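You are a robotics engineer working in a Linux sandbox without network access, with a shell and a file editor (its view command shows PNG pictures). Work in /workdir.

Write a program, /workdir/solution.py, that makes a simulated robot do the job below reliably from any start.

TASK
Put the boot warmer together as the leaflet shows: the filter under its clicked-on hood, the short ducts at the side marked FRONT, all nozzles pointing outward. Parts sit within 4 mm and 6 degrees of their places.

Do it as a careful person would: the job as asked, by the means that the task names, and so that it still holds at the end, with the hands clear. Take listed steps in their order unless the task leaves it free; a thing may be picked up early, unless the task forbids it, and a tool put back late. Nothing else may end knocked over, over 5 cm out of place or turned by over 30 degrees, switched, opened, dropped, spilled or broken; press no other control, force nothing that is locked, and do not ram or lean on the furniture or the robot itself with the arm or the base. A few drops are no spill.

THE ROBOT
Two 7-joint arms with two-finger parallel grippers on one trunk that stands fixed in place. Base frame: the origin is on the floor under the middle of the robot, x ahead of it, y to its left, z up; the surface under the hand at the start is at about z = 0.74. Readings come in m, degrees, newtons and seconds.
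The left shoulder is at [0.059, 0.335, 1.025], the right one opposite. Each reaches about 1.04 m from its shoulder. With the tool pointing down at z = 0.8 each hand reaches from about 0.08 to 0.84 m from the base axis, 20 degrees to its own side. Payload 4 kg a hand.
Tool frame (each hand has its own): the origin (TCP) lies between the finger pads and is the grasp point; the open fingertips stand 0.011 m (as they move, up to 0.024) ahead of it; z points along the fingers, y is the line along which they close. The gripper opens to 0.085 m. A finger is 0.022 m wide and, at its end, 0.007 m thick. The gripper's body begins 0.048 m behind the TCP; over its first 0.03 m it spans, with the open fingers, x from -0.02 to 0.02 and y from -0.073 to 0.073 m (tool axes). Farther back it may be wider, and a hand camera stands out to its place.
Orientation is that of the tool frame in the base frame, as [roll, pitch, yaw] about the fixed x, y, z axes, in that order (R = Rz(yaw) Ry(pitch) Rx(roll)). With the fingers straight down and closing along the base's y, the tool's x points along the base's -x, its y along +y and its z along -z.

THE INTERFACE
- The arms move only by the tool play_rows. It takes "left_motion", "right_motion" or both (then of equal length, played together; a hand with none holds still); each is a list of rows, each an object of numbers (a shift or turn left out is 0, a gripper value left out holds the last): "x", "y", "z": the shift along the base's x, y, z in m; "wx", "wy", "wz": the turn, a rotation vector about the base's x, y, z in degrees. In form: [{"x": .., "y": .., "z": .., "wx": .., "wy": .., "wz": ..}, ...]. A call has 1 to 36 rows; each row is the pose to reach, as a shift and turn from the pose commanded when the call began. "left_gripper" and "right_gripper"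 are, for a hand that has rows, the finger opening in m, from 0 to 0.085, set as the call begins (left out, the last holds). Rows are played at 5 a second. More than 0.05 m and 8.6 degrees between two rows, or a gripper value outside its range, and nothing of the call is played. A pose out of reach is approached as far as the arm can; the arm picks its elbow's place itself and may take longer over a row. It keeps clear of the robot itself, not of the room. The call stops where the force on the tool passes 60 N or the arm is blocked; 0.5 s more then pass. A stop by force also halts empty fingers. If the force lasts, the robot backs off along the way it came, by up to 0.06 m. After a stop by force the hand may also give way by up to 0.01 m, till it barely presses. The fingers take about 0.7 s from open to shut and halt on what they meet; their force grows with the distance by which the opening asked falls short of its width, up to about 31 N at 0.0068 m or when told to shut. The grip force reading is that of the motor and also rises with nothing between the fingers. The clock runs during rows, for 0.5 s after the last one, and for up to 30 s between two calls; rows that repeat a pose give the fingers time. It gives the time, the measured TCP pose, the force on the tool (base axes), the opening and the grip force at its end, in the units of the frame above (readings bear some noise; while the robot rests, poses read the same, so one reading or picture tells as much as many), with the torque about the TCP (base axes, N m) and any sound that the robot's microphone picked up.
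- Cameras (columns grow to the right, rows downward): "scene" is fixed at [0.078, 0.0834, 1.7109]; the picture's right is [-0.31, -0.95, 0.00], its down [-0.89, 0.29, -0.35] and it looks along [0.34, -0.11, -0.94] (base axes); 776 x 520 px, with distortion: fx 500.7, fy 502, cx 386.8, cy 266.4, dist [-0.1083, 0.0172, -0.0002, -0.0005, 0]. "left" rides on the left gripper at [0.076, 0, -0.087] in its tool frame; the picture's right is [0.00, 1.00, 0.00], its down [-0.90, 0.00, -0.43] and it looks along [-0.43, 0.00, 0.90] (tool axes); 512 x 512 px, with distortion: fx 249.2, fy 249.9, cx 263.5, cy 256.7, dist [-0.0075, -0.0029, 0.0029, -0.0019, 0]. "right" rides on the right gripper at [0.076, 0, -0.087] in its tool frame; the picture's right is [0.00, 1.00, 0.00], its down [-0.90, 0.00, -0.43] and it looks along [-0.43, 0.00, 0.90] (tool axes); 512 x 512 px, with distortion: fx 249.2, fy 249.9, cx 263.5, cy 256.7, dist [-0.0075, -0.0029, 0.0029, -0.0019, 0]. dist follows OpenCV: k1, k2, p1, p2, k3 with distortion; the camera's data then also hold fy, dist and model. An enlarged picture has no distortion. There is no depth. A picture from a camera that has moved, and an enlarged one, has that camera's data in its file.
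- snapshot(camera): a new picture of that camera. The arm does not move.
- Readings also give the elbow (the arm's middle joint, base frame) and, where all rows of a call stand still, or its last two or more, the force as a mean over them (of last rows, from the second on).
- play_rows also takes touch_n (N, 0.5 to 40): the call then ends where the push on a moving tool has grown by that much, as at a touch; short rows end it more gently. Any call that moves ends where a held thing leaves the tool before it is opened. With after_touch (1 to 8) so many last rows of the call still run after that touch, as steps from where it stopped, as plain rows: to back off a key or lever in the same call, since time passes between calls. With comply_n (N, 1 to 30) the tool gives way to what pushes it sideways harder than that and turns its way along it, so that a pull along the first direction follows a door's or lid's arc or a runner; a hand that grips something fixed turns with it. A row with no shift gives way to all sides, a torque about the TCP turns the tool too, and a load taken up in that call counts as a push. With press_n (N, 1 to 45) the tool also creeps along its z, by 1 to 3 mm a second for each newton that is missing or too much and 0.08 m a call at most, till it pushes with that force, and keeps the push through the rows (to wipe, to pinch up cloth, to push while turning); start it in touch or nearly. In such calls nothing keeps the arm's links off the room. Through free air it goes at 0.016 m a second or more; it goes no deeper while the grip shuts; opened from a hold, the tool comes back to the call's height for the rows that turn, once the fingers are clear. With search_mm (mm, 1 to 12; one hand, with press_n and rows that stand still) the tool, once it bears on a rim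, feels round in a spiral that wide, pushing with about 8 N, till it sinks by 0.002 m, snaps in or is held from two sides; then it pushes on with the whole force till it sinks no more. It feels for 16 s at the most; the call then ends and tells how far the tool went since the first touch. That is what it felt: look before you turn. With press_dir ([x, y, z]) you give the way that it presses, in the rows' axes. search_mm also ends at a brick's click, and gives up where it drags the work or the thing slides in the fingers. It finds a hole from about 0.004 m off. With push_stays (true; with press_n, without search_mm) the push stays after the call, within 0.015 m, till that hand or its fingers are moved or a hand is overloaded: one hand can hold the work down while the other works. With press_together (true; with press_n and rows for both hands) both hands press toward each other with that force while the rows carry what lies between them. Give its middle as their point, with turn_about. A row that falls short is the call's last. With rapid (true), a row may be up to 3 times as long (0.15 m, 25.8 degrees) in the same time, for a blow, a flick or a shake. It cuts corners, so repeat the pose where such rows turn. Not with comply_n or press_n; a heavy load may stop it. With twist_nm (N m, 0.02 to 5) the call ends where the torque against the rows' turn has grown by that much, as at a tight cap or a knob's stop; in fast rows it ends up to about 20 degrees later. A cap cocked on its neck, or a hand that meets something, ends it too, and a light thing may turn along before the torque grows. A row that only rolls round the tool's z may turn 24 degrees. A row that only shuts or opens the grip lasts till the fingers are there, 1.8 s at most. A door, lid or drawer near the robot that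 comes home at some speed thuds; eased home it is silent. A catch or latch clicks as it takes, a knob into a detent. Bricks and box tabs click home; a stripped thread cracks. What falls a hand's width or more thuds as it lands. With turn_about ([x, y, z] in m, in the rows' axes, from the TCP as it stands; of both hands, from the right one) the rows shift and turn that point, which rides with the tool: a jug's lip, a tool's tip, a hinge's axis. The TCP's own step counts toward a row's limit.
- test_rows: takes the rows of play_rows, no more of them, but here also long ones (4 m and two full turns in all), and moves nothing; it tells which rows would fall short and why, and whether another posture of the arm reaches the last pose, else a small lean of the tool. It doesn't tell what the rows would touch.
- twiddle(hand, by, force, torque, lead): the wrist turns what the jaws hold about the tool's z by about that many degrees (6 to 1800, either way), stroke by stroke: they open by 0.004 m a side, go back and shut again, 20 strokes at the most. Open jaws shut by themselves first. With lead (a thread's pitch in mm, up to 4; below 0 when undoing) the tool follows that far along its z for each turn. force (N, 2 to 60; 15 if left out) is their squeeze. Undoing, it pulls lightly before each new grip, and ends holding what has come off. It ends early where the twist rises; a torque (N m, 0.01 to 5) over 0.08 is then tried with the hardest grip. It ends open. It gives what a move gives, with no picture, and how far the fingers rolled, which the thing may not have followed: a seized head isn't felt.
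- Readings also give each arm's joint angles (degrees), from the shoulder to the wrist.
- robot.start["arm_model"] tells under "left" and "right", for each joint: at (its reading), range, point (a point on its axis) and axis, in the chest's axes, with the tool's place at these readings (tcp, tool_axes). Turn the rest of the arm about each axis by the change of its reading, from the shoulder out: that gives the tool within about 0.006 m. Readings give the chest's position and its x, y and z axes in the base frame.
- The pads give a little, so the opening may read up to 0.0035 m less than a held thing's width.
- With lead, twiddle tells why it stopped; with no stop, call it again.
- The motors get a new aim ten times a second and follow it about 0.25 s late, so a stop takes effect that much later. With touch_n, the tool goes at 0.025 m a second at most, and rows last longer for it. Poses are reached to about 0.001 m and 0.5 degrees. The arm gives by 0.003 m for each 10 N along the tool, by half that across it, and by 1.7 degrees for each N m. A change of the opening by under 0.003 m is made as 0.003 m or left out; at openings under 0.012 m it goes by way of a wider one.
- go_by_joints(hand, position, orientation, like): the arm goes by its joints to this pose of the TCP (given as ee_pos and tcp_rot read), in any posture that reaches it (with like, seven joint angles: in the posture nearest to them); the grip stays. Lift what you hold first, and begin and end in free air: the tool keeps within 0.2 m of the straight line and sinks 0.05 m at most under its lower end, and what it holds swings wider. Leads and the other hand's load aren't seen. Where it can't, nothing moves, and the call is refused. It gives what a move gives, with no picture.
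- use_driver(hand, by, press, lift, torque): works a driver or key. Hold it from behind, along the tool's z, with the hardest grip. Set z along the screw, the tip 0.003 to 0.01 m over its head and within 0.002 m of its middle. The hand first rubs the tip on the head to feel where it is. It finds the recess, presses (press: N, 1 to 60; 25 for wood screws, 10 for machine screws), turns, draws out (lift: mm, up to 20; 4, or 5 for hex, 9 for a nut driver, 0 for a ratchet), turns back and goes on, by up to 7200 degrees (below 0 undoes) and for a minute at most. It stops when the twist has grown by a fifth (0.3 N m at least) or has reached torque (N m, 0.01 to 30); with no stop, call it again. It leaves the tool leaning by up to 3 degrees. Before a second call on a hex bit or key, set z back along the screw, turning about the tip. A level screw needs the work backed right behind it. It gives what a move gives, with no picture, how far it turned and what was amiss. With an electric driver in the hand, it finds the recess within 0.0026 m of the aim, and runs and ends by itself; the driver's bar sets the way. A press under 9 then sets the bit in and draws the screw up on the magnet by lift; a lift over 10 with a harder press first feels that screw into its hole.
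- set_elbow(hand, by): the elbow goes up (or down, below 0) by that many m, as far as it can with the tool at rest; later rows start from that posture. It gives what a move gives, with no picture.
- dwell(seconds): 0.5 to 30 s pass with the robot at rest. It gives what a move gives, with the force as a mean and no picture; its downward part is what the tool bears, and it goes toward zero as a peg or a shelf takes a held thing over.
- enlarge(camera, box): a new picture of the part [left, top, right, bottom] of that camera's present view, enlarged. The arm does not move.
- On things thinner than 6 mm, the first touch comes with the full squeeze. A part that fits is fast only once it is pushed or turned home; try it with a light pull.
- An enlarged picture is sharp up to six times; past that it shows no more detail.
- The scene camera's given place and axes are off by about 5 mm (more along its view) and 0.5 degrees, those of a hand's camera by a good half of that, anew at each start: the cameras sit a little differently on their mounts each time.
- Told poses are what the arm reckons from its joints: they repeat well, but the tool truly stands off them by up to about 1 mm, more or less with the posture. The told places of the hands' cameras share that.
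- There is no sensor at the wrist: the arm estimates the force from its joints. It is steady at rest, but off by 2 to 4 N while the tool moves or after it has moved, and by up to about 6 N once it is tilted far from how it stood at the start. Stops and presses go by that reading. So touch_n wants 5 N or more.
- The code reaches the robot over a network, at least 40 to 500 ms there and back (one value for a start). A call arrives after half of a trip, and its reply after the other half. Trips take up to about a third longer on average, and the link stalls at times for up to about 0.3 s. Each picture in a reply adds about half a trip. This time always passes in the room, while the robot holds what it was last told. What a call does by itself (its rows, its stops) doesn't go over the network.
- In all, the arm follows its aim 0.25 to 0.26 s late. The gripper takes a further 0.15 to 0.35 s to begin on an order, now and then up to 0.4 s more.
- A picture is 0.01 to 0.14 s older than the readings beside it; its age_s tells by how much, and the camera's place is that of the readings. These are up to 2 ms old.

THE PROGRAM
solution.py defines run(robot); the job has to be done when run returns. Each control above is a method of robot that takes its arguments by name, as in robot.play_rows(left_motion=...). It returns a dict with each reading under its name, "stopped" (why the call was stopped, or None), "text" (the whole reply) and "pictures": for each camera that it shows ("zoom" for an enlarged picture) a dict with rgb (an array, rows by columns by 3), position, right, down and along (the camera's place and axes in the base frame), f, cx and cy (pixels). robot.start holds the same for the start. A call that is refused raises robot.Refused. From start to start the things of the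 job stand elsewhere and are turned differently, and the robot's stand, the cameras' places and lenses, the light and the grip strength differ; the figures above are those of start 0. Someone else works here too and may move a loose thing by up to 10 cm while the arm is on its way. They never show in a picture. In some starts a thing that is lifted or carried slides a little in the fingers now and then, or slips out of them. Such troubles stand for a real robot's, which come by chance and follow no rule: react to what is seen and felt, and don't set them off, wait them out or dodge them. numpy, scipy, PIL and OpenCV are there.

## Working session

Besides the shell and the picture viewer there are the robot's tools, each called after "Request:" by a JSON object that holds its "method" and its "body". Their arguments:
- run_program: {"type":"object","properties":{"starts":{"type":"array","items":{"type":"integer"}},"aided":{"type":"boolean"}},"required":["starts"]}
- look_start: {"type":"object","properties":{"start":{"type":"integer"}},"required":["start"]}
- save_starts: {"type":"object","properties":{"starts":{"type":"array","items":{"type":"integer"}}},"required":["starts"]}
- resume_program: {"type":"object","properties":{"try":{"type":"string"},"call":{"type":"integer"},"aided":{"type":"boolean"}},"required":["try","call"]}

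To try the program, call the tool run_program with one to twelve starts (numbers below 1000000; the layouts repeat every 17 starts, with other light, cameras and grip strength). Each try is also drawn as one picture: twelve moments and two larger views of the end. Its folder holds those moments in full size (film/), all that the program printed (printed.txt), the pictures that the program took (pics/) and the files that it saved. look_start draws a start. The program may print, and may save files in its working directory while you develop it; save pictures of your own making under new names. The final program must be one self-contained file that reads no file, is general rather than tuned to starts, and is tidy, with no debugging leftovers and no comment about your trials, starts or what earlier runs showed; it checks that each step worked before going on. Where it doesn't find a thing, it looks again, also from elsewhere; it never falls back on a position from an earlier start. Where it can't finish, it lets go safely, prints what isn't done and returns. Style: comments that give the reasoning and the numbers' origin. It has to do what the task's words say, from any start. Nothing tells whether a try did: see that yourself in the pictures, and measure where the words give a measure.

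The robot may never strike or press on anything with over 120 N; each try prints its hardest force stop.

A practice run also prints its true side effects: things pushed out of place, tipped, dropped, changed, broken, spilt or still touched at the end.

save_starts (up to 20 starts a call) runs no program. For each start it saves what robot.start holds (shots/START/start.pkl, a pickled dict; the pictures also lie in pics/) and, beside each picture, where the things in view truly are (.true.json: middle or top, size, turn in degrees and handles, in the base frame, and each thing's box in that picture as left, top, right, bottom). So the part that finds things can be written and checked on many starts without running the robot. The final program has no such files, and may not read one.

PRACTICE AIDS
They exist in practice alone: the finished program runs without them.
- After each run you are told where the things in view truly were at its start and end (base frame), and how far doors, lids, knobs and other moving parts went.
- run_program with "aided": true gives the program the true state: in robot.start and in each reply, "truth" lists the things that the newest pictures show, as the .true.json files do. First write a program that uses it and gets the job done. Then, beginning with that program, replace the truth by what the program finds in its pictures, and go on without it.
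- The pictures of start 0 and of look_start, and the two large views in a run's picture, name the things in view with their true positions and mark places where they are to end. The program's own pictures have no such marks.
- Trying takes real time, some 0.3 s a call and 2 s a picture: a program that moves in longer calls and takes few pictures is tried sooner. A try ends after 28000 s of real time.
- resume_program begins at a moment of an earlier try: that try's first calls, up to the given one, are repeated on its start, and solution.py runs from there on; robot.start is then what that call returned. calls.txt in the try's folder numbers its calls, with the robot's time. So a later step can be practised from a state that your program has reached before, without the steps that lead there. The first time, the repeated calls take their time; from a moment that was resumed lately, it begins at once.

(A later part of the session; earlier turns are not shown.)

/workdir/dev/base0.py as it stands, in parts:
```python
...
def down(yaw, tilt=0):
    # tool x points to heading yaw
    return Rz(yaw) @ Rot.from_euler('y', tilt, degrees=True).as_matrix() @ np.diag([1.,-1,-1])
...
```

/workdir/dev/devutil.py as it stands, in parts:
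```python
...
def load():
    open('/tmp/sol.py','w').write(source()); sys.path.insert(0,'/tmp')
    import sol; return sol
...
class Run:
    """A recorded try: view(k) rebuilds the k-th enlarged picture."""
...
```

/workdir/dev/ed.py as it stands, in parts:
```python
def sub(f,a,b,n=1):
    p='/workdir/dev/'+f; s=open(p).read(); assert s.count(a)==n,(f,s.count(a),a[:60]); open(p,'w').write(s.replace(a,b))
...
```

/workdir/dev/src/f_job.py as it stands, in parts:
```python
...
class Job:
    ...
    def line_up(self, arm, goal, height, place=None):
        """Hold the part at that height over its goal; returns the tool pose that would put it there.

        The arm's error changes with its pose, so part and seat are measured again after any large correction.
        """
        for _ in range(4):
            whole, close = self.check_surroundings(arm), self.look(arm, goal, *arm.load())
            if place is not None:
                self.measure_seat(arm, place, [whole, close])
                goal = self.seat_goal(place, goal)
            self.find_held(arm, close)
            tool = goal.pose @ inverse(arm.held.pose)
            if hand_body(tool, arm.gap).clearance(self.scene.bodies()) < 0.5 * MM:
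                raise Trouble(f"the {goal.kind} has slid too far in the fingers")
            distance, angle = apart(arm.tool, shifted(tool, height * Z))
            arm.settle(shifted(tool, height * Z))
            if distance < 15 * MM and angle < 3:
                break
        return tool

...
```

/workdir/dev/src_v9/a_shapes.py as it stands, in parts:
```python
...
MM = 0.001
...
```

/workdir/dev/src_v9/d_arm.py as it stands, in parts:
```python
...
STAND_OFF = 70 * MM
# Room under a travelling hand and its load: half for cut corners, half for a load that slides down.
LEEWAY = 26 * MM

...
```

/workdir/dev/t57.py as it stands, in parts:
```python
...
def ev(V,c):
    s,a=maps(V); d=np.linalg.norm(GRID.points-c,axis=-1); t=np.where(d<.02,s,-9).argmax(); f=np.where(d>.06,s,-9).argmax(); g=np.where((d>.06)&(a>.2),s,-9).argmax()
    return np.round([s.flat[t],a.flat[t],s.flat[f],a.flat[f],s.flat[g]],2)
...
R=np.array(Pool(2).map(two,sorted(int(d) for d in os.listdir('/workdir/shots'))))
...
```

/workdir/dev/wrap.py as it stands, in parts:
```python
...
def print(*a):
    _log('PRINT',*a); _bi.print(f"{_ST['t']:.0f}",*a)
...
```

```bash
cd /workdir/dev && cat > t60.py <<'E'
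from devutil import *
S=load(); R=Run(S,sys.argv[1]); a,b=int(sys.argv[2]),int(sys.argv[3])
for n in range(a,b+1):
    name,k,r=R.rec[n-1]
    if r and r.get('truth'):
        print(n,name,r['t'])
        for t in r['truth']: print('     ',t['name'],np.round(np.array(t['centre'])*1e3,1),t.get('yaw'),t.get('tilt'))
    elif r:
        h='left' if 'left_motion' in k or k.get('hand')=='left' else 'right'
        print(n,name,r['t'],h,r[h+'_ee_pos'],r[h+'_tcp_rot'],r[h+'_contact_force'],r[h+'_finger_gap'],r['stopped'],r.get('heard'))
E
PYTHONPATH=.:$PYTHONPATH python3 t60.py 032_start5020 308 330 2>&1 | cut -c1-200; PYTHONPATH=.:$PYTHONPATH python3 calls.py 032_start5020 311 313 | cut -c1-250
```

```text
308 play_rows 629.1
      boot warmer base [640.  91. 768.] -44.0 0
      long air duct [716.  77. 840.] -44.0 0
      orange nozzle [404.  39. 784.] -55.0 0
      long air duct [624. 165. 840.] -44.0 0
      orange nozzle [ 648. -146.  784.] -34.0 0
      short air duct [657.  16. 813.] -45.0 0
      orange nozzle [345. 138. 784.] -14.0 0
      short air duct [565. 105. 813.] 137.0 0
      orange nozzle [ 743. -194.  784.] -36.0 0
      charcoal filter [640.  91. 787.] 136.0 0
      filter hood [640.  91. 807.] -44.0 0
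      silver stud [ 774. -337.  762.] -45.0 0
      red heel stud [ 805. -368.  765.] -45.0 0
      short stud block [ 805. -368.  749.] -45.0 0
      yellow toe cleat [ 837. -400.  762.] -45.0 0
309 play_rows 630.7
      boot warmer base [640.  91. 768.] -44.0 0
      long air duct [716.  77. 840.] -44.0 0
      orange nozzle [404.  39. 784.] -55.0 0
      long air duct [624. 165. 840.] -44.0 0
      orange nozzle [ 648. -146.  784.] -34.0 0
      short air duct [657.  16. 813.] -45.0 0
      orange nozzle [344. 138. 813.] -14.0 0
      short air duct [565. 105. 813.] 137.0 0
      orange nozzle [ 743. -194.  784.] -36.0 0
      charcoal filter [640.  91. 787.] 136.0 0
      filter hood [640.  91. 807.] -44.0 0
      silver stud [ 774. -337.  762.] -45.0 0
      red heel stud [ 805. -368.  765.] -45.0 0
      short stud block [ 805. -368.  749.] -45.0 0
      yellow toe cleat [ 837. -400.  762.] -45.0 0
Traceback (most recent call last):
  File "/workdir/dev/t60.py", line 6, in <module>
    print(n,name,r['t'])
                 ~^^^^^
KeyError: 't'
311 left 20 first [0.0, 0.0, 0.0, 0.0, 0.0, 0.0] last [171.0, -33.4, 103.7, 15.4, -30.2, -94.4] {}
    -> 635.5 [0.5168, 0.1157, 0.9348] [-180.0, -0.4, -21.4] j [4.0, 36.6, -35.8, 83.6, 22.4, 66.6, -21.8] model len/bend/roll 0.551 [[ 10.  34. -25.  84.  15.  65. -17.]] None
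312 left 21 first [6.5, -1.2, -0.3, 0.1, 0.2, -3.8] last [197.2, -38.3, 54.8, 34.9, 7.8, -109.0] {}
    -> 640.5 [0.714, 0.0775, 0.9896] [179.7, 30.0, -133.9] j [24.0, 58.7, -37.5, 35.7, 61.4, 92.1, 89.9] model len/bend/roll 0.702 [[ 29.  56. -17.  35.  44.  88.  94.]] None
313 left 3 first [0.0, -0.1, 0.0, -0.1, -0.2, 0.4] last [0.0, -0.1, 0.0, -0.1, -0.2, 0.4] {}
    -> 641.6 [0.7138, 0.0773, 0.9891] [-179.8, 30.1, -133.1] j [24.0, 58.6, -37.4, 36.2, 61.4, 91.7, 88.9] model len/bend/roll 0.701 [[ 29.  56. -17.  36.  44.  87.  93.]] None
```

```bash
cd /workdir/dev && cat > t60.py <<'E'
from devutil import *
S=load(); R=Run(S,sys.argv[1]); a,b=int(sys.argv[2]),int(sys.argv[3])
prev=None
for n in range(a,b+1):
    name,k,r=R.rec[n-1]
    if not r or 't' not in r: print(n,name); continue
    h='left' if 'left_motion' in k or k.get('hand')=='left' else 'right'
    print(n,name,r['t'],h,r[h+'_ee_pos'],r[h+'_tcp_rot'],r[h+'_contact_force'],r[h+'_finger_gap'],(r['stopped'] or '')[:50],r.get('heard'))
    T=r.get('truth') or []
    for t in T:
        if prev is None: break
        if not any(u['name']==t['name'] and np.linalg.norm(np.subtract(u['centre'],t['centre']))<.0015 and abs(u['yaw']-t['yaw'])<2 for u in prev):
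            print('       ',t['name'],np.round(np.array(t['centre'])*1e3,1),t.get('yaw'),t.get('tilt'), 'rel tcp',np.round((np.array(t['centre'])-r[h+'_ee_pos'])*1e3,1))
    if T: prev=T
E
PYTHONPATH=.:$PYTHONPATH python3 t60.py 032_start5020 307 330 2>&1 | cut -c1-200
```

```text
307 play_rows 627.8 left [0.3463, 0.1492, 0.801] [-179.9, 29.9, 75.3] [-1.9, -1.9, -0.1] 0.0505  None
308 play_rows 629.1 left [0.3468, 0.1491, 0.8009] [-179.9, 30.3, 75.6] [-2.0, -1.5, 0.5] 0.0328  None
309 play_rows 630.7 left [0.3457, 0.1493, 0.8304] [179.9, 30.1, 75.2] [-0.3, -1.0, -0.3] 0.0328  None
        orange nozzle [344. 138. 813.] -14.0 0 rel tcp [ -1.7 -11.3 -17.4]
310 enlarge
311 play_rows 635.5 left [0.5168, 0.1157, 0.9348] [-180.0, -0.4, -21.4] [-0.6, -1.3, 0.7] 0.0325  None
        orange nozzle [514. 117. 883.] -111.0 25 rel tcp [ -2.8   1.3 -51.8]
        boot warmer leaflet [871. 156. 873.] -45.0 0 rel tcp [354.2  40.3 -61.8]
312 play_rows 640.5 left [0.714, 0.0775, 0.9896] [179.7, 30.0, -133.9] [-1.9, 0.0, -1.3] 0.0328  None
        boot warmer base [654.  92. 768.] -51.0 0 rel tcp [ -60.    14.5 -221.6]
        long air duct [727.  69. 840.] -51.0 0 rel tcp [  13.    -8.5 -149.6]
        long air duct [647. 169. 840.] -51.0 0 rel tcp [ -67.    91.5 -149.6]
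        short air duct [661.  16. 813.] -52.0 0 rel tcp [ -53.   -61.5 -176.6]
        orange nozzle [739. 105. 954.] 137.0 16 rel tcp [ 25.   27.5 -35.6]
        short air duct [581. 116. 813.] 129.0 0 rel tcp [-133.    38.5 -176.6]
        charcoal filter [653.  93. 787.] 129.0 0 rel tcp [ -61.    15.5 -202.6]
        filter hood [654.  92. 807.] -51.0 0 rel tcp [ -60.    14.5 -182.6]
313 play_rows 641.6 left [0.7138, 0.0773, 0.9891] [-179.8, 30.1, -133.1] [-1.0, -1.2, -0.8] 0.0328  None
314 enlarge
315 enlarge
316 go_by_joints 647.8 right [0.4, -0.6005, 1.1104] [-179.9, 0.1, 0.0] [1.4, 4.1, 0.3] 0.0445  None
317 play_rows 648.9 right [0.4004, -0.5994, 1.1092] [-179.9, 0.1, 0.0] [0.2, 3.0, 0.6] 0.0445  None
318 play_rows 653.6 left [0.557, 0.109, 1.0595] [180.0, 0.0, -43.3] [-0.8, -0.4, 0.2] 0.0328  None
        orange nozzle [ 546.  118. 1010.] -133.0 15 rel tcp [-11.    9.  -49.5]
319 play_rows 658.1 left [0.3471, 0.1496, 1.0593] [-180.0, 24.3, 75.5] [-1.5, -1.7, -0.3] 0.0325  None
        orange nozzle [ 339.  116. 1016.] -14.0 9 rel tcp [ -8.1 -33.6 -43.3]
320 play_rows 659.5 left [0.3468, 0.1502, 1.0567] [-179.8, 29.7, 76.0] [-1.7, -1.6, -0.2] 0.0325  None
        orange nozzle [ 338.  113. 1017.] -14.0 14 rel tcp [ -8.8 -37.2 -39.7]
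321 enlarge
322 play_rows 661.4 left [0.3472, 0.1508, 0.9303] [179.7, 30.1, 75.7] [0.2, -1.6, 0.1] 0.0325  None
        orange nozzle [339. 113. 891.] -14.0 15 rel tcp [ -8.2 -37.8 -39.3]
323 play_rows 665.9 left [0.3475, 0.1501, 0.8711] [179.8, 30.2, 75.8] [-1.3, -1.4, 0.4] 0.0325  None
        orange nozzle [339. 112. 832.] -14.0 15 rel tcp [ -8.5 -38.1 -39.1]
324 play_rows 669.9 left [0.3475, 0.1501, 0.8298] [179.7, 30.2, 75.7] [-0.8, -0.9, 1.4] 0.0325 stopped in row 17 (left hand): the force on the to None
        orange nozzle [339. 113. 790.] -14.0 15 rel tcp [ -8.5 -37.1 -39.8]
325 play_rows 671.0 left [0.3475, 0.1502, 0.8298] [179.7, 30.2, 75.7] [-0.9, -0.8, 1.3] 0.0445  None
        orange nozzle [328.  62. 762.] -13.0 70 rel tcp [-19.5 -88.2 -67.8]
326 play_rows 673.0 left [0.3553, 0.1853, 0.8901] [179.6, 30.1, 75.8] [-0.9, -1.0, 0.6] 0.0445  None
327 play_rows 674.3 left [0.3551, 0.1858, 1.0203] [179.4, 30.0, 75.8] [-1.5, -0.7, -0.4] 0.0445  None
328 play_rows 675.9 left [0.3551, 0.1852, 1.1101] [-179.8, 0.0, 76.2] [-1.0, -1.1, 0.5] 0.0445  None
329 go_by_joints 688.0 left [0.4893, 0.2316, 1.1102] [179.9, 12.3, -155.0] [-0.2, -0.8, -0.9] 0.0445  None
330 play_rows 689.2 left [0.4907, 0.2324, 1.1103] [-180.0, 11.6, -155.0] [-0.7, -0.6, -0.4] 0.0445  None
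```

```bash
cd /workdir && ls runs | sed 's/_start.*//' | uniq -c | tr '\n' ';'; echo; python3 - <<'E'
import glob,re,ast
n=0
for d in sorted(glob.glob('runs/0*_start*')):
    try: L=open(d+'/log.txt').read().split('\n')
    except: continue
    if any('CHAOS' in l or 'STAGED' in l for l in L): continue
    n+=1
    kind=None; ev=[]
    for l in L:
        m=re.search(r'PLAN place \d+ (\w+)',l)
        if m: kind=m.group(1)
        m=re.search(r'held (\[.*?\])',l)
        if m:
            v=ast.literal_eval(m.group(1))
            s=sum(x*x for x in v)**.5
            if s>12: ev.append(f'{kind}:{s:.0f}')
        if 'slipped out' in l: ev.append(kind+':OUT')
        if 'lift True' in l: ev.append(kind+':lift')
        if 'slid too far' in l or 'cannot see how' in l: ev.append(kind+':far')
    if ev: print(d[5:],ev)
print(n)
E
grep -n "def \|CHAOS\|drop" dev/wrap.py | tail -20
```

```text
      1 002;      1 003;      1 004;      1 005;      1 006;      1 007;      2 008;     12 009;      2 010;      4 011;      8 012;      4 013;      4 014;      4 015;      4 016;     10 017;     10 018;      6 019;     11 020;      8 021;      1 022;      1 023;      1 024;     12 025;      9 026;      4 032;
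011_start26 ['short:far']
012_start20 ['hood:OUT', 'short:OUT', 'nozzle:OUT']
012_start21 ['long:17']
012_start23 ['long:far']
012_start28 ['long:18']
017_start37 ['hood:OUT', 'long:20']
018_start43 ['nozzle:30']
018_start46 ['long:29', 'nozzle:OUT']
020_start65 ['long:lift', 'long:lift']
020_start67 ['nozzle:far']
020_start72 ['long:OUT']
025_start89 ['short:OUT']
032_start5020 ['nozzle:15']
68
83:_CHAOS=None
84:def _chaos(robot):
85:    rng=np.random.default_rng(int(abs(robot.start['left_ee_pos'][0])*1e4+robot.start['pictures'].get('scene',{'f':0})['f']*100)); left=dict(_CHAOS)
87:    def travel(arm,goal,sky):
91:            def cut(poses,gap=None):
98:                arm.held=None; arm.set_gap(.085); _log('CHAOS drop',k,_r(arm.tool[:3,3]))
99:                raise Trouble('dropped on purpose')
103:    def move(arm,goal,gap=None,step=.035):
105:            left['slide']-=1; h=arm.held; deep=finger_reach(arm.gap)-h.corners[:,2].min(); s=min(rng.uniform(.014,.03),deep-.005); _log('CHAOS slide',_r(s))
109:    def pk(j,arm,plan,**k):
112:            plan.part.pose=shifted(plan.part.pose,d); _log('CHAOS belief',plan.part.kind,_r(d))
116:    def insert(j,arm,place,goal):
119:            j.scene.move_base(j.scene.base.at(d@j.scene.base.pose)); goal=goal.at(d@goal.pose); _log('CHAOS base',_r(d[:3,3]))
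121:            mode=left['soft']; left['soft']=0; arm.press_till_click=lambda f:_log('CHAOS no press')
123:                off=pose_of([0.0012*rng.choice([-1,1]),0.0012*rng.choice([-1,1]),0],turn(Z,rng.choice([-1,1])*rng.uniform(.5,1.5))); j.seat_goal=lambda p,l:(lambda g:g.at(g.pose@off))(sg(j,p,l)); _log('CHAOS off',_r(off[:3,3]))
129:    def fl(j,place):
135:def run(robot):
136:    if _CHAOS: _chaos(robot)
139:        if _CHAOS and _CHAOS.get('clicked'): j.link.clicked=True
140:        if _CHAOS and _CHAOS.get('entry'): j.arms['right'].entry=hand_down(_CHAOS['entry'][:3],_CHAOS['entry'][3])
```

```bash
cd /workdir/dev && cat src/e_plan.py; ls
```

```text
# ---------------------------------------------------------------- choosing a grip

# Where the pads may go: (closing axis, width across it, spots (y, z) midway between the pads), in mm.
# The filter's and the hood's first spots keep the fingertips 3 mm and more off the base.
GRIP_SPOTS = {"filter": [(X, 14, [(0, 47), (0, 25), (0, 3)]), (Y, 60, [(0, 40), (0, 25), (0, 10)])],
              "hood": [(X, 25, [(0, 15), (0, 6)]), (Y, 71, [(0, 15), (0, 10), (0, 6)])],
              "long duct": [(X, 32.6, [(0, 107), (0, 68), (0, 30)]), (Y, 44.6, [(0, 107), (0, 68), (0, 30)])],
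              "short duct": [(X, 32.6, [(0, 52), (0, 41), (0, 30)]), (Y, 44.6, [(0, 52), (0, 41), (0, 30)])],
              "nozzle": [(X, 32.6, [(0, 58), (0, 40)]), (Y, 45, [(0, 24), (0, 19), (0, 14)])]}
# Poorer holds, for parts that have fallen over. The nozzle's last is across the two slopes of its neck.
MAKESHIFT_SPOTS = {"filter": [(Z, 50, [(-15, 25), (15, 25)]), (Y, 60, [(0, 35), (0, 15)])],
                   "hood": [(Z, 21, [(-22, 10.5), (22, 10.5)]), (X, 25, [(-22, 10.5), (22, 10.5)]),
                            (Y, 71, [(0, 10.5)])],
                   "long duct": [],
                   "short duct": [(Z, 66, [(0, 33)])],
                   "nozzle": [(X, 32.6, [(-15, 62), (-28, 73), (0, 25)]),
                              (unit(np.array([0, 33, 20.8])), 45, [(-4, 50), (-6.5, 54)])]}
# What the open fingers leave to spare in all, going onto a part and coming off it.
SPARE_ON, SPARE_OFF = 18 * MM, 12 * MM
# The hand leans by 57 degrees at most, which lets one move turn a part onto its next side. Seating a part
# it leans by 42 at most; beyond that the camera sees too little of the base.
MOST_LEAN, SEATING_LEAN = 57, 42
Grip = collections.namedtuple("Grip", "pose width cost")
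Plan = collections.namedtuple("Plan", "side grip part goal")


def opened(grip, spare):
    return min(grip.width + spare, 0.085)


@functools.cache
def grips_on(kind):
    """Tool poses in the part's frame, from all round each closing axis, that give the pads a fair hold."""
    shape, grips = SHAPES[kind], []
    for makeshift, table in enumerate((GRIP_SPOTS, MAKESHIFT_SPOTS)):
        for axis, width, spots in table[kind]:
            tip, edge = finger_reach(width * MM), Y if axis[0] else X
            pads = np.array(box(np.linspace(-10, 10, 6), (1 - width / 2, width / 2 - 1), np.linspace(-36, -1, 12)))
            depths = range(-8, 15, 2) if makeshift else range(0, 21, 5)
            for spot, angle, depth, flip in itertools.product(spots, range(0, 360, 10), depths, (0, 180)):
                axes = turn(axis, angle) @ np.column_stack([edge, axis, np.cross(edge, axis)]) @ turn(Z, flip)
                pose = pose_of(np.array([0, *spot]) * MM + axes[:, 2] * (depth * MM - tip), axes)
                touching = (shape.distance(carry(pose, pads * MM + tip * Z)) < 0).reshape(6, 2, 12).mean((0, 2)).min()
                if touching > (0.11 if makeshift else 0.16):
                    # A nozzle's head hides its spigot from a camera on the mouth's side.
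                    blind = kind == "nozzle" and axes[1, 0] < 0
                    grips.append(Grip(pose, width * MM, 1.5 * (1 - touching) + width / 50 + blind + 1.5 * makeshift))
    return grips


def strain(side, tools, most_lean):
    """Cost of holding the tool at these poses, and 50 mm above and behind them; inf where the arm can't."""
    lean = np.degrees(np.arccos(np.clip(-tools[..., 2, 2], -1, 1)))
    cost = np.where(lean < most_lean, lean / 20, np.inf)
    for poses in (tools, shifted(tools, 50 * MM * Z), drawn_back(tools, 50 * MM)):
        wrists, length, joints = posture(side, poses)
        bend, roll, crossing = joints[..., 5], joints[..., 6], -SIDE[side] * wrists[..., 1]
        # Each starts to cost at its first limit and is ruled out at the second, just short of the arm's own.
        for value, easy, limit in ((length, 0.66, FARTHEST - 0.006), (-length, -0.34, -NEAREST - 0.01),
                                   (bend, 100, MOST_BEND - 2), (-bend, -35, -20), (abs(roll), 120, 160),
                                   (crossing, 0, 0.22)):
            cost = cost + np.where(value < limit, np.maximum(value - easy, 0) / (limit - easy) / 3, np.inf)
    return cost


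def crowding(scene, part, grip, spare, others):
    """Cost of how near the hand comes to things on its way to the part; inf if it would touch."""
    tool = part.pose @ grip.pose
    # A hold that came to nothing is tried once more, and only if there is no fair other one.
    repeats = sum(distance < 25 * MM and angle < 25 for distance, angle in (apart(tool, pose) for pose in scene.tried))
    shut = hand_body(tool, grip.width + 2 * MM)
    if repeats > 1 or shut.corners[:, 2].min() < TABLE_Z + 1.5 * MM:
        return np.inf
    way = [drawn_back(tool, back) for back in (0, 20 * MM, 40 * MM, STAND_OFF)]
    hands = [hand_body(pose, opened(grip, spare)) for pose in way + [shifted(way[-1], 50 * MM * Z)]]
    if GRID.headroom(hands, scene.foreign) < 0 or shut.clearance(others) < 2.5 * MM or shut.clearance([part]) < 0:
        return np.inf
    least = 20 * MM
    for hand in hands:
        # The base's top is level and exactly known, so the fingers may come nearer to it.
        least = min(least, hand.clearance(others[1:]), hand.clearance(others[:1]) + 2 * MM)
        if least < 4 * MM or hand.clearance([part]) < 2 * MM:
            return np.inf
    # With a load, the hand comes and goes vertically.
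    if any(shut.at(shifted(tool, rise * MM * Z)).clearance(others) < 4 * MM for rise in (30, 70)):
        return np.inf
    return 2 * max(1 - least / (14 * MM), 0) + 3 * repeats


def efforts(side, poses, grips, most_lean):
    """The strain of each grip (columns) on a part at each pose (rows); inf also where a fingertip is in the table."""
    tools = np.array(poses)[:, None] @ np.array([grip.pose for grip in grips])
    widths, up = np.array([grip.width for grip in grips]), tools[..., 2, :]
    lowest = up[..., 3] + finger_reach(widths) * up[..., 2] - 11 * MM * abs(up[..., 0]) - widths / 2 * abs(up[..., 1])
    possible = (lowest > TABLE_Z) & (-up[..., 2] > np.cos(np.radians(most_lean)))
    costs = np.full(possible.shape, np.inf)
    costs[possible] = strain(side, tools[possible], most_lean)
    return costs


def plans(scene, parts, goals, moving, most_lean=MOST_LEAN, held=None):
    """Yield the ways to carry one of the parts to one of the goals with one grip, easiest first.

    moving is the scene's entry for the part, if the parts given are only imagined.
    held is the plan by which the part has been taken, if it is already in the hand.
    """
    goals = [goal.at(goal.pose @ same) for goal in goals for same in ALIKE[goal.kind]]
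    grips = [held.grip] if held else grips_on(parts[0].kind)
    options = []
    for (number, part), side in itertools.product(enumerate(parts), [held.side] if held else SIDE):
        taking = np.array([grip.cost for grip in grips])
        if not held:
            taking += efforts(side, [part.pose], grips, MOST_LEAN)[0]
        usable = np.flatnonzero(np.isfinite(taking))
        if len(goals) and len(usable):
            poses = np.array([goal.pose for goal in goals])
            # Leaning away from the camera puts it right over the part, where it can't see the underside.
            away = np.maximum(poses[:, 2] @ np.array([grips[u].pose[:, 0] for u in usable]).T, 0)
            costs = taking[usable] + efforts(side, poses, [grips[u] for u in usable], most_lean) + 3 * away
            options += [(costs[g, u], number, usable[u], g, side) for g, u in np.argwhere(np.isfinite(costs))]

    @functools.cache
    def others(number):
        """The things round a part, or None if it lies under one of them and can't be lifted."""
        part = parts[number]
        bodies = scene.bodies(but=moving or part)
        lifted = (part.at(shifted(part.pose, rise * MM * Z)) for rise in (20, 40, 70))
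        return bodies if held or all(body.clearance(bodies) > -MM for body in lifted) else None

    @functools.cache
    def crowd(number, choice):
        if others(number) is None:
            return np.inf
        return 0 if held else crowding(scene, parts[number], grips[choice], SPARE_ON, others(number))

    # The collision tests are slow and only add to a cost, so they are made in the order of the costs so far.
    tested = []
    for cost, number, choice, goal, side in sorted(options) + [(np.inf,) * 5]:
        while tested and tested[0][0] <= cost:
            yield heapq.heappop(tested)[-1]
        if np.isfinite(cost) and np.isfinite(crowd(number, choice)):
            cost += crowd(number, choice) + crowding(scene, goals[goal], grips[choice], SPARE_OFF, others(number))
            if np.isfinite(cost):
                heapq.heappush(tested, (cost, number, choice, goal, side,
                                        Plan(side, grips[choice], parts[number], goals[goal])))


def table_goals(scene, part, downs):
    """Poses on bare table, resting with one of these directions down."""
    goals = [resting(part.kind, down, yaw, spot, TABLE_Z)
             for spot in scene.free_spots() for down in downs for yaw in range(0, 360, 30)]
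    return [goal for goal in goals if goal.clearance(scene.bodies(but=part)) > 15 * MM and scene.has_room_for(goal)]


def detour(scene, part, goal):
    """A plan that sets a part down on the table, a move nearer to its goal (or just aside); None if there is none.

    A fallen part may need several: from its head onto a side and from there upright, each turned to suit the next.
    """
    onward, most_lean = [goal], SEATING_LEAN
    for least, most in ((0, 5), (5, 100), (100, 181)):
        if lean_of(part) < least:
            break
        downs = [down for down in RESTS[part.kind] if least <= lean_of(resting(part.kind, down, 0, 0, 0)) < most]
        goals = untried = table_goals(scene, part, downs)
        while plan := next(plans(scene, [part], untried, None), None):
            if goal is None or any(plans(scene, [plan.goal], onward, part, most_lean)):
                return plan
            untried = [body for body in untried if offset(body, plan.goal)[1] > 5]
        onward, most_lean = goals, MOST_LEAN
    return None


def hindrances(scene, parts, goal):
    """Yield the three other parts that are nearest to these or to their goal, if it would help to have them away."""
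    alone = copy.copy(scene)
    alone.loose = parts
    if any(plans(alone, parts, [goal], None, SEATING_LEAN)) or any(detour(alone, part, goal) for part in parts):
        yield from sorted((other for other in scene.loose if other not in parts), key=lambda other: min(
            np.linalg.norm(other.centre - body.centre) for body in parts + [goal]))[:3]


def watching_pose(arm, scene, plan):
    """Where the idle hand's camera best sees the plan's part come down, well away from the working hand."""
    part = plan.goal.at(shifted(plan.goal.pose, 40 * MM * Z))
    tools = np.array([plan.part.pose, part.pose]) @ plan.grip.pose
    busy = np.vstack([tools[:, :2, 3], posture(plan.side, tools)[0][:, :2]])
    in_the_way = scene.bodies(but=plan.part) + [hand_body(tools[1], plan.grip.width)]
    points = carry(part.pose, part.shape.points[::3])
    own_sight = unit((tools[1] @ arm.mount)[:3, 3] - part.centre)

    def cost(tool):
        eye = (tool @ arm.mount)[:3, 3]
        hidden = np.any([body.entry(eye, points) < 1 for body in in_the_way], axis=0).mean()
        nearness = max(0.3 - np.linalg.norm(busy - tool[:2, 3], axis=1).min(), 0)
        # Two lines of sight fix a depth best where they cross squarely.
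        return strain(arm.side, tool, 60) + 6 * hidden + 30 * nearness + 3 * (unit(eye - part.centre) @ own_sight) ** 2

    # The hand points at the part, with its camera under or over it; the part is in view either way.
    choices = itertools.product(SIDE[arm.side] * np.arange(60, 136, 15), (0.36, 0.44, 0.52), ((0, 55), (180, -50)))
    return min((hand_down([*(part.centre + radius * turn(Z, around) @ X)[:2], HIGH - 20 * MM], around + flip, tilt)
                for around, radius, (flip, tilt) in choices), key=cost)
base0.py
build.py
cal2_left.npy
cal2_right.npy
calls.py
collect.py
colstat.py
devutil.py
ed.py
fitbase.py
geo.py
layouts.py
looks.pkl
looks.py
lvq.py
lvq2.py
mklooks.py
mkscenes.py
mont.py
rect.py
scenes.pkl
showsurvey.py
src
src_v1
src_v2
src_v3
src_v4
src_v5
src_v6
src_v7
src_v8
src_v9
sumlog.sh
t1.py
t10.py
t11.py
t12.py
t13.py
t14.py
t15.py
t16.py
t17.py
t18.py
t19.py
t2.py
t20.py
t21.py
t22.py
t23.py
t24.py
t25.py
t26.py
t27.py
t28.py
t29.py
t3.py
t30.py
t31.py
t32.py
t33.py
t34.py
t35.py
t36.py
t37.py
t38.py
t39.py
t4.py
t40.py
t41.py
t42.py
t43.py
t44.py
t45.py
t46.py
t47.py
t48.py
t49.py
t5.py
t50.py
t51.py
t52.py
t53.py
t54.py
t55.py
t56.py
t57.py
t58.py
t6.py
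t60.py
t7.py
t8.py
t9.py
wrap.py
```

```bash
cd /workdir/dev && cat > /tmp/e1.py <<'E'
from ed import *
sub('src/d_arm.py','''# Room under a travelling hand and its load: half for cut corners, half for a load that slides down.
LEEWAY = 26 * MM''','''# Room under a travelling hand and its load, which can slide down by the pads' length (36 mm) and still be held.
LEEWAY = 42 * MM''')
sub('src/f_job.py','if distance < 15 * MM and angle < 3:','if distance < 20 * MM and angle < 3:')
E
cat ed.py; PYTHONPATH=.:$PYTHONPATH python3 /tmp/e1.py; grep -n "LEEWAY =" -B1 src/d_arm.py; grep -n "distance < 20" src/f_job.py; python3 build.py
```

```text
def sub(f,a,b,n=1):
    p='/workdir/dev/'+f; s=open(p).read(); assert s.count(a)==n,(f,s.count(a),a[:60]); open(p,'w').write(s.replace(a,b))
def between(f,a,b,new):
    p='/workdir/dev/'+f; s=open(p).read(); assert s.count(a)==1,(f,s.count(a),a[:60]); i=s.index(a); j=s.index(b,i) if b else len(s); open(p,'w').write(s[:i]+new+s[j:])
18-# Room under a travelling hand and its load, which can slide down by the pads' length (36 mm) and still be held.
19:LEEWAY = 42 * MM
223:            if distance < 20 * MM and angle < 3:
1990 lines
```

Request:
{"method": "run_program", "body": {"starts": [5020,3409,3410,3411,3412,3413,3414,3415,3416], "aided": true}}

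```text
start 5020: the program ran to its end; ended at 922 s after 462 calls; force stops 0; side effects: none; picture: runs/033_start5020/film.png
truly, at the start (base frame, m): boot warmer base middle [0.64, 0.091, 0.768], turned -44.0 degrees; long air duct middle [0.595, 0.26, 0.8], turned -25.0 degrees; orange nozzle middle [0.404, 0.039, 0.784], turned -55.0 degrees; long air duct middle [0.806, -0.019, 0.8], turned -89.0 degrees; orange nozzle middle [0.648, -0.146, 0.784], turned -34.0 degrees; short air duct middle [0.421, 0.189, 0.773], turned -66.0 degrees; orange nozzle middle [0.344, 0.138, 0.784], turned -15.0 degrees; short air duct middle [0.87, -0.094, 0.773], turned 141.0 degrees; orange nozzle middle [0.743, -0.194, 0.784], turned -36.0 degrees; charcoal filter middle [0.496, -0.062, 0.765], turned 98.0 degrees; filter hood middle [0.55, -0.137, 0.75], turned -4.0 degrees; boot warmer leaflet middle [0.871, 0.156, 0.873], turned -45.0 degrees
truly, at the end (base frame, m): boot warmer base middle [0.64, 0.091, 0.768], turned -44.0 degrees; long air duct middle [0.716, 0.076, 0.84], turned -44.0 degrees; orange nozzle middle [0.632, 0.174, 0.929], turned 136.0 degrees; long air duct middle [0.624, 0.165, 0.84], turned -44.0 degrees; orange nozzle middle [0.65, 0.008, 0.874], turned -44.0 degrees; short air duct middle [0.658, 0.016, 0.813], turned -44.0 degrees; orange nozzle middle [0.724, 0.085, 0.929], turned 137.0 degrees; short air duct middle [0.565, 0.105, 0.813], turned 136.0 degrees; orange nozzle middle [0.557, 0.097, 0.874], turned -44.0 degrees; charcoal filter middle [0.641, 0.091, 0.787], turned 136.0 degrees; filter hood middle [0.64, 0.091, 0.807], turned -44.0 degrees
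922 The boot warmer is put together.

start 3409: the program ran to its end; ended at 798 s after 419 calls; force stops 0; side effects: none; picture: runs/033_start3409/film.png
truly, at the start (base frame, m): boot warmer base middle [0.633, 0.077, 0.768], turned -60.0 degrees; long air duct middle [0.572, 0.269, 0.8], turned -49.0 degrees; orange nozzle middle [0.399, 0.065, 0.784], turned -50.0 degrees; long air duct middle [0.732, -0.048, 0.8], turned -117.0 degrees; orange nozzle middle [0.634, -0.175, 0.784], turned -37.0 degrees; short air duct middle [0.489, 0.231, 0.773], turned -43.0 degrees; orange nozzle middle [0.422, 0.185, 0.784], turned -91.0 degrees; short air duct middle [0.868, -0.099, 0.773], turned -7.0 degrees; orange nozzle middle [0.77, -0.208, 0.784], turned -39.0 degrees; charcoal filter middle [0.467, 0.002, 0.765], turned 16.0 degrees; filter hood middle [0.511, -0.051, 0.75], turned -63.0 degrees
truly, at the end (base frame, m): boot warmer base middle [0.633, 0.077, 0.768], turned -60.0 degrees; long air duct middle [0.701, 0.043, 0.84], turned 120.0 degrees; orange nozzle middle [0.712, 0.049, 0.929], turned 120.0 degrees; long air duct middle [0.637, 0.154, 0.84], turned -59.0 degrees; orange nozzle middle [0.619, -0.005, 0.874], turned -60.0 degrees; short air duct middle [0.629, 0.001, 0.813], turned 120.0 degrees; orange nozzle middle [0.647, 0.16, 0.929], turned 121.0 degrees; short air duct middle [0.564, 0.111, 0.813], turned 121.0 degrees; orange nozzle middle [0.554, 0.106, 0.874], turned -59.0 degrees; charcoal filter middle [0.634, 0.077, 0.787], turned 120.0 degrees; filter hood middle [0.633, 0.077, 0.807], turned -60.0 degrees
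797 The boot warmer is put together.

start 3410: the program ran to its end; ended at 859 s after 386 calls; force stops 0; side effects: none; picture: runs/033_start3410/film.png
truly, at the start (base frame, m): boot warmer base middle [0.468, -0.013, 0.768], turned -101.0 degrees; long air duct middle [0.487, 0.158, 0.8], turned -73.0 degrees; orange nozzle middle [0.397, 0.157, 0.784], turned -75.0 degrees; long air duct middle [0.546, -0.161, 0.8], turned -100.0 degrees; orange nozzle middle [0.44, -0.217, 0.784], turned -87.0 degrees; short air duct middle [0.547, 0.236, 0.773], turned -81.0 degrees; orange nozzle middle [0.367, 0.239, 0.784], turned -133.0 degrees; short air duct middle [0.535, -0.251, 0.773], turned -60.0 degrees; orange nozzle middle [0.266, -0.177, 0.784], turned -65.0 degrees; charcoal filter middle [0.289, 0.114, 0.765], turned 166.0 degrees; filter hood middle [0.32, -0.027, 0.75], turned 50.0 degrees; boot warmer leaflet middle [0.718, 0.04, 0.873], turned -81.0 degrees; silver stud middle [0.309, -0.385, 0.762], turned -90.0 degrees; red heel stud middle [0.309, -0.43, 0.765], turned -90.0 degrees; short stud block middle [0.309, -0.43, 0.749], turned -90.0 degrees; yellow toe cleat middle [0.309, -0.475, 0.762], turned -90.0 degrees
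truly, at the end (base frame, m): boot warmer base middle [0.468, -0.013, 0.768], turned -101.0 degrees; long air duct middle [0.521, 0.042, 0.84], turned -100.0 degrees; orange nozzle middle [0.403, -0.066, 0.874], turned -101.0 degrees; long air duct middle [0.497, -0.083, 0.84], turned -101.0 degrees; orange nozzle middle [0.509, -0.085, 0.929], turned 79.0 degrees; short air duct middle [0.439, 0.058, 0.813], turned -101.0 degrees; orange nozzle middle [0.532, 0.04, 0.929], turned 80.0 degrees; short air duct middle [0.415, -0.068, 0.813], turned 79.0 degrees; orange nozzle middle [0.427, 0.06, 0.874], turned -101.0 degrees; charcoal filter middle [0.468, -0.013, 0.787], turned -101.0 degrees; filter hood middle [0.468, -0.013, 0.807], turned 79.0 degrees; silver stud middle [0.309, -0.592, 0.762], turned -90.0 degrees; long stud block middle [0.309, -0.66, 0.749], turned -90.0 degrees; yellow toe cleat middle [0.309, -0.475, 0.762], turned -90.0 degrees; red heel stud middle [0.309, -0.43, 0.765], turned -90.0 degrees; short stud block middle [0.309, -0.43, 0.749], turned -90.0 degrees
857 The boot warmer is put together.

start 3411: the program ran to its end; ended at 818 s after 402 calls; force stops 0; side effects: none; picture: runs/033_start3411/film.png
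truly, at the start (base frame, m): boot warmer base middle [0.611, 0.055, 0.768], turned -47.0 degrees; long air duct middle [0.507, 0.191, 0.8], turned -24.0 degrees; orange nozzle middle [0.415, 0.065, 0.784], turned -96.0 degrees; long air duct middle [0.738, -0.045, 0.8], turned -75.0 degrees; orange nozzle middle [0.698, -0.101, 0.784], turned 36.0 degrees; short air duct middle [0.448, 0.226, 0.773], turned -48.0 degrees; orange nozzle middle [0.395, 0.165, 0.784], turned -60.0 degrees; short air duct middle [0.828, -0.126, 0.773], turned -36.0 degrees; orange nozzle middle [0.751, -0.197, 0.784], turned -86.0 degrees; charcoal filter middle [0.49, -0.052, 0.765], turned -10.0 degrees; filter hood middle [0.632, -0.169, 0.75], turned 15.0 degrees; boot warmer leaflet middle [0.804, 0.204, 0.873], turned -34.0 degrees; silver stud middle [0.774, -0.337, 0.762], turned -45.0 degrees
truly, at the end (base frame, m): boot warmer base middle [0.611, 0.055, 0.768], turned -47.0 degrees; long air duct middle [0.685, 0.036, 0.84], turned -47.0 degrees; orange nozzle middle [0.607, 0.138, 0.929], turned 133.0 degrees; long air duct middle [0.598, 0.13, 0.84], turned -47.0 degrees; orange nozzle middle [0.616, -0.028, 0.874], turned -47.0 degrees; short air duct middle [0.624, -0.02, 0.813], turned -47.0 degrees; orange nozzle middle [0.694, 0.044, 0.929], turned 133.0 degrees; short air duct middle [0.537, 0.073, 0.813], turned 133.0 degrees; orange nozzle middle [0.528, 0.066, 0.874], turned -47.0 degrees; charcoal filter middle [0.612, 0.055, 0.787], turned 133.0 degrees; filter hood middle [0.611, 0.055, 0.807], turned -47.0 degrees
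817 The boot warmer is put together.

start 3412: the program ran to its end; ended at 801 s after 387 calls; force stops 0; side effects: none; picture: runs/033_start3412/film.png
truly, at the start (base frame, m): boot warmer base middle [0.534, 0.125, 0.768], turned -10.0 degrees; long air duct middle [0.552, 0.257, 0.8], turned -78.0 degrees; orange nozzle middle [0.381, 0.271, 0.784], turned -53.0 degrees; long air duct middle [0.62, -0.035, 0.8], turned -117.0 degrees; orange nozzle middle [0.48, -0.072, 0.784], turned -77.0 degrees; short air duct middle [0.449, 0.35, 0.773], turned -128.0 degrees; orange nozzle middle [0.343, 0.361, 0.784], turned -105.0 degrees; short air duct middle [0.587, -0.099, 0.773], turned -111.0 degrees; orange nozzle middle [0.318, -0.101, 0.784], turned 34.0 degrees; charcoal filter middle [0.326, 0.166, 0.765], turned 41.0 degrees; filter hood middle [0.349, 0.092, 0.75], turned -110.0 degrees; silver stud middle [0.359, -0.285, 0.762], turned -90.0 degrees; red heel stud middle [0.359, -0.33, 0.765], turned -90.0 degrees; short stud block middle [0.359, -0.33, 0.749], turned -90.0 degrees
truly, at the end (base frame, m): boot warmer base middle [0.534, 0.125, 0.768], turned -10.0 degrees; long air duct middle [0.605, 0.155, 0.84], turned 170.0 degrees; orange nozzle middle [0.607, 0.166, 0.929], turned 170.0 degrees; long air duct middle [0.479, 0.178, 0.84], turned 170.0 degrees; orange nozzle middle [0.481, 0.189, 0.929], turned 170.0 degrees; short air duct middle [0.59, 0.072, 0.813], turned 170.0 degrees; orange nozzle middle [0.587, 0.06, 0.874], turned -10.0 degrees; short air duct middle [0.463, 0.095, 0.813], turned -10.0 degrees; orange nozzle middle [0.461, 0.083, 0.874], turned -10.0 degrees; charcoal filter middle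 [0.534, 0.125, 0.787], turned 170.0 degrees; filter hood middle [0.534, 0.125, 0.807], turned 170.0 degrees; silver stud middle [0.359, -0.493, 0.762], turned -90.0 degrees; long stud block middle [0.359, -0.56, 0.749], turned -90.0 degrees; black riser middle [0.429, -0.77, 0.761], turned -86.0 degrees; yellow toe cleat middle [0.359, -0.375, 0.762], turned -90.0 degrees; dark side brush middle [0.549, -0.805, 0.756], turned -90.0 degrees
800 The boot warmer is put together.

start 3413: the program ran to its end; ended at 759 s after 392 calls; force stops 0; side effects: none; picture: runs/033_start3413/film.png
truly, at the start (base frame, m): boot warmer base middle [0.49, -0.009, 0.768], turned -7.0 degrees; long air duct middle [0.474, 0.184, 0.8], turned -38.0 degrees; orange nozzle middle [0.378, 0.138, 0.784], turned -94.0 degrees; long air duct middle [0.484, -0.142, 0.8], turned -58.0 degrees; orange nozzle middle [0.401, -0.186, 0.784], turned -85.0 degrees; short air duct middle [0.547, 0.18, 0.773], turned -70.0 degrees; orange nozzle middle [0.269, 0.144, 0.784], turned -114.0 degrees; short air duct middle [0.496, -0.216, 0.773], turned -90.0 degrees; orange nozzle middle [0.333, -0.279, 0.784], turned -98.0 degrees; charcoal filter middle [0.325, -0.013, 0.765], turned -79.0 degrees; filter hood middle [0.334, -0.111, 0.75], turned -158.0 degrees; boot warmer leaflet middle [0.717, -0.074, 0.873], turned -89.0 degrees; silver stud middle [0.309, -0.385, 0.762], turned -90.0 degrees; red heel stud middle [0.309, -0.43, 0.765], turned -90.0 degrees; short stud block middle [0.309, -0.43, 0.749], turned -90.0 degrees; yellow toe cleat middle [0.309, -0.475, 0.762], turned -90.0 degrees
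truly, at the end (base frame, m): boot warmer base middle [0.49, -0.009, 0.768], turned -7.0 degrees; long air duct middle [0.558, 0.025, 0.84], turned 173.0 degrees; orange nozzle middle [0.56, 0.036, 0.929], turned 173.0 degrees; long air duct middle [0.431, 0.041, 0.84], turned -7.0 degrees; orange nozzle middle [0.546, -0.07, 0.874], turned -8.0 degrees; short air duct middle [0.421, -0.042, 0.813], turned 173.0 degrees; orange nozzle middle [0.432, 0.053, 0.929], turned 173.0 degrees; short air duct middle [0.548, -0.058, 0.813], turned -7.0 degrees; orange nozzle middle [0.42, -0.054, 0.874], turned -7.0 degrees; charcoal filter middle [0.49, -0.008, 0.787], turned -8.0 degrees; filter hood middle [0.49, -0.009, 0.807], turned 173.0 degrees; silver stud middle [0.309, -0.592, 0.762], turned -90.0 degrees; long stud block middle [0.309, -0.66, 0.749], turned -90.0 degrees; yellow toe cleat middle [0.309, -0.475, 0.762], turned -90.0 degrees; red heel stud middle [0.309, -0.43, 0.765], turned -90.0 degrees; short stud block middle [0.309, -0.43, 0.749], turned -90.0 degrees
758 The boot warmer is put together.

start 3414: the program ran to its end; ended at 843 s after 419 calls; force stops 0; side effects: none; picture: runs/033_start3414/film.png
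truly, at the start (base frame, m): boot warmer base middle [0.596, 0.073, 0.768], turned 134.0 degrees; long air duct middle [0.663, 0.182, 0.8], turned -77.0 degrees; orange nozzle middle [0.448, 0.174, 0.784], turned -76.0 degrees; long air duct middle [0.764, -0.035, 0.8], turned 165.0 degrees; orange nozzle middle [0.693, -0.076, 0.784], turned -147.0 degrees; short air duct middle [0.542, 0.29, 0.773], turned -29.0 degrees; orange nozzle middle [0.343, 0.034, 0.784], turned -27.0 degrees; short air duct middle [0.829, -0.077, 0.773], turned -23.0 degrees; orange nozzle middle [0.557, -0.196, 0.784], turned -83.0 degrees; charcoal filter middle [0.467, -0.111, 0.765], turned -9.0 degrees; filter hood middle [0.468, -0.007, 0.75], turned -61.0 degrees; boot warmer leaflet middle [0.77, 0.29, 0.873], turned -44.0 degrees
truly, at the end (base frame, m): boot warmer base middle [0.597, 0.073, 0.768], turned 134.0 degrees; long air duct middle [0.522, 0.09, 0.84], turned -46.0 degrees; orange nozzle middle [0.513, 0.082, 0.929], turned -46.0 degrees; long air duct middle [0.61, -0.003, 0.84], turned 134.0 degrees; orange nozzle middle [0.68, 0.063, 0.874], turned 134.0 degrees; short air duct middle [0.583, 0.148, 0.813], turned -46.0 degrees; orange nozzle middle [0.591, 0.156, 0.874], turned 134.0 degrees; short air duct middle [0.671, 0.055, 0.813], turned 134.0 degrees; orange nozzle middle [0.601, -0.011, 0.929], turned -46.0 degrees; charcoal filter middle [0.597, 0.073, 0.787], turned 134.0 degrees; filter hood middle [0.597, 0.073, 0.807], turned 134.0 degrees
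842 The boot warmer is put together.

start 3415: the program ran to its end; ended at 972 s after 434 calls; force stops 0; side effects: none; picture: runs/033_start3415/film.png
truly, at the start (base frame, m): boot warmer base middle [0.493, 0.019, 0.768], turned -98.0 degrees; long air duct middle [0.546, 0.18, 0.8], turned -55.0 degrees; orange nozzle middle [0.397, 0.165, 0.784], turned -88.0 degrees; long air duct middle [0.526, -0.155, 0.8], turned 153.0 degrees; orange nozzle middle [0.331, -0.163, 0.784], turned -35.0 degrees; short air duct middle [0.447, 0.224, 0.773], turned -110.0 degrees; orange nozzle middle [0.276, 0.239, 0.784], turned 40.0 degrees; short air duct middle [0.449, -0.29, 0.773], turned 152.0 degrees; orange nozzle middle [0.316, -0.26, 0.784], turned -101.0 degrees; charcoal filter middle [0.346, 0.079, 0.765], turned 122.0 degrees; filter hood middle [0.34, 0.007, 0.75], turned 106.0 degrees; boot warmer leaflet middle [0.718, 0.047, 0.873], turned -84.0 degrees; silver stud middle [0.309, -0.385, 0.762], turned -90.0 degrees; red heel stud middle [0.309, -0.43, 0.765], turned -90.0 degrees; short stud block middle [0.309, -0.43, 0.749], turned -90.0 degrees
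truly, at the end (base frame, m): boot warmer base middle [0.493, 0.019, 0.768], turned -98.0 degrees; long air duct middle [0.543, 0.077, 0.84], turned 83.0 degrees; orange nozzle middle [0.431, -0.037, 0.874], turned -98.0 degrees; long air duct middle [0.526, -0.05, 0.84], turned 82.0 degrees; orange nozzle middle [0.538, -0.052, 0.929], turned 82.0 degrees; short air duct middle [0.46, 0.088, 0.813], turned -98.0 degrees; orange nozzle middle [0.449, 0.09, 0.874], turned -98.0 degrees; short air duct middle [0.443, -0.039, 0.813], turned -98.0 degrees; orange nozzle middle [0.555, 0.076, 0.929], turned 83.0 degrees; charcoal filter middle [0.493, 0.019, 0.787], turned -98.0 degrees; filter hood middle [0.493, 0.019, 0.807], turned 82.0 degrees; silver stud middle [0.309, -0.592, 0.762], turned -90.0 degrees; long stud block middle [0.309, -0.66, 0.749], turned -90.0 degrees; yellow toe cleat middle [0.309, -0.475, 0.762], turned -90.0 degrees; red heel stud middle [0.309, -0.43, 0.765], turned -90.0 degrees; short stud block middle [0.309, -0.43, 0.749], turned -90.0 degrees
201 Looking again: the hood is not as it was thought to be.
971 The boot warmer is put together.

start 3416: the program ran to its end; ended at 909 s after 399 calls; force stops 0; side effects: none; picture: runs/033_start3416/film.png
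truly, at the start (base frame, m): boot warmer base middle [0.557, 0.122, 0.768], turned -85.0 degrees; long air duct middle [0.59, 0.277, 0.8], turned 164.0 degrees; orange nozzle middle [0.378, 0.263, 0.784], turned -64.0 degrees; long air duct middle [0.527, -0.049, 0.8], turned -69.0 degrees; orange nozzle middle [0.435, -0.072, 0.784], turned -93.0 degrees; short air duct middle [0.526, 0.354, 0.773], turned -81.0 degrees; orange nozzle middle [0.372, 0.342, 0.784], turned -67.0 degrees; short air duct middle [0.617, -0.025, 0.773], turned -110.0 degrees; orange nozzle middle [0.339, -0.084, 0.784], turned -118.0 degrees; charcoal filter middle [0.398, 0.189, 0.765], turned -90.0 degrees; filter hood middle [0.315, 0.113, 0.75], turned 13.0 degrees; silver stud middle [0.359, -0.285, 0.762], turned -90.0 degrees; red heel stud middle [0.359, -0.33, 0.765], turned -90.0 degrees; short stud block middle [0.359, -0.33, 0.749], turned -90.0 degrees
truly, at the end (base frame, m): boot warmer base middle [0.557, 0.122, 0.768], turned -85.0 degrees; long air duct middle [0.605, 0.061, 0.84], turned 95.0 degrees; orange nozzle middle [0.51, 0.053, 0.874], turned -85.0 degrees; long air duct middle [0.594, 0.189, 0.84], turned 95.0 degrees; orange nozzle middle [0.616, 0.062, 0.929], turned 95.0 degrees; short air duct middle [0.521, 0.054, 0.813], turned -85.0 degrees; orange nozzle middle [0.498, 0.181, 0.874], turned -85.0 degrees; short air duct middle [0.51, 0.182, 0.813], turned 95.0 degrees; orange nozzle middle [0.605, 0.19, 0.929], turned 95.0 degrees; charcoal filter middle [0.558, 0.122, 0.787], turned -85.0 degrees; filter hood middle [0.557, 0.122, 0.807], turned 95.0 degrees; silver stud middle [0.359, -0.492, 0.762], turned -90.0 degrees; long stud block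 middle [0.359, -0.56, 0.749], turned -90.0 degrees; black riser middle [0.429, -0.77, 0.761], turned -86.0 degrees; yellow toe cleat middle [0.359, -0.375, 0.762], turned -90.0 degrees; dark side brush middle [0.549, -0.805, 0.756], turned -90.0 degrees
908 The boot warmer is put together.
```

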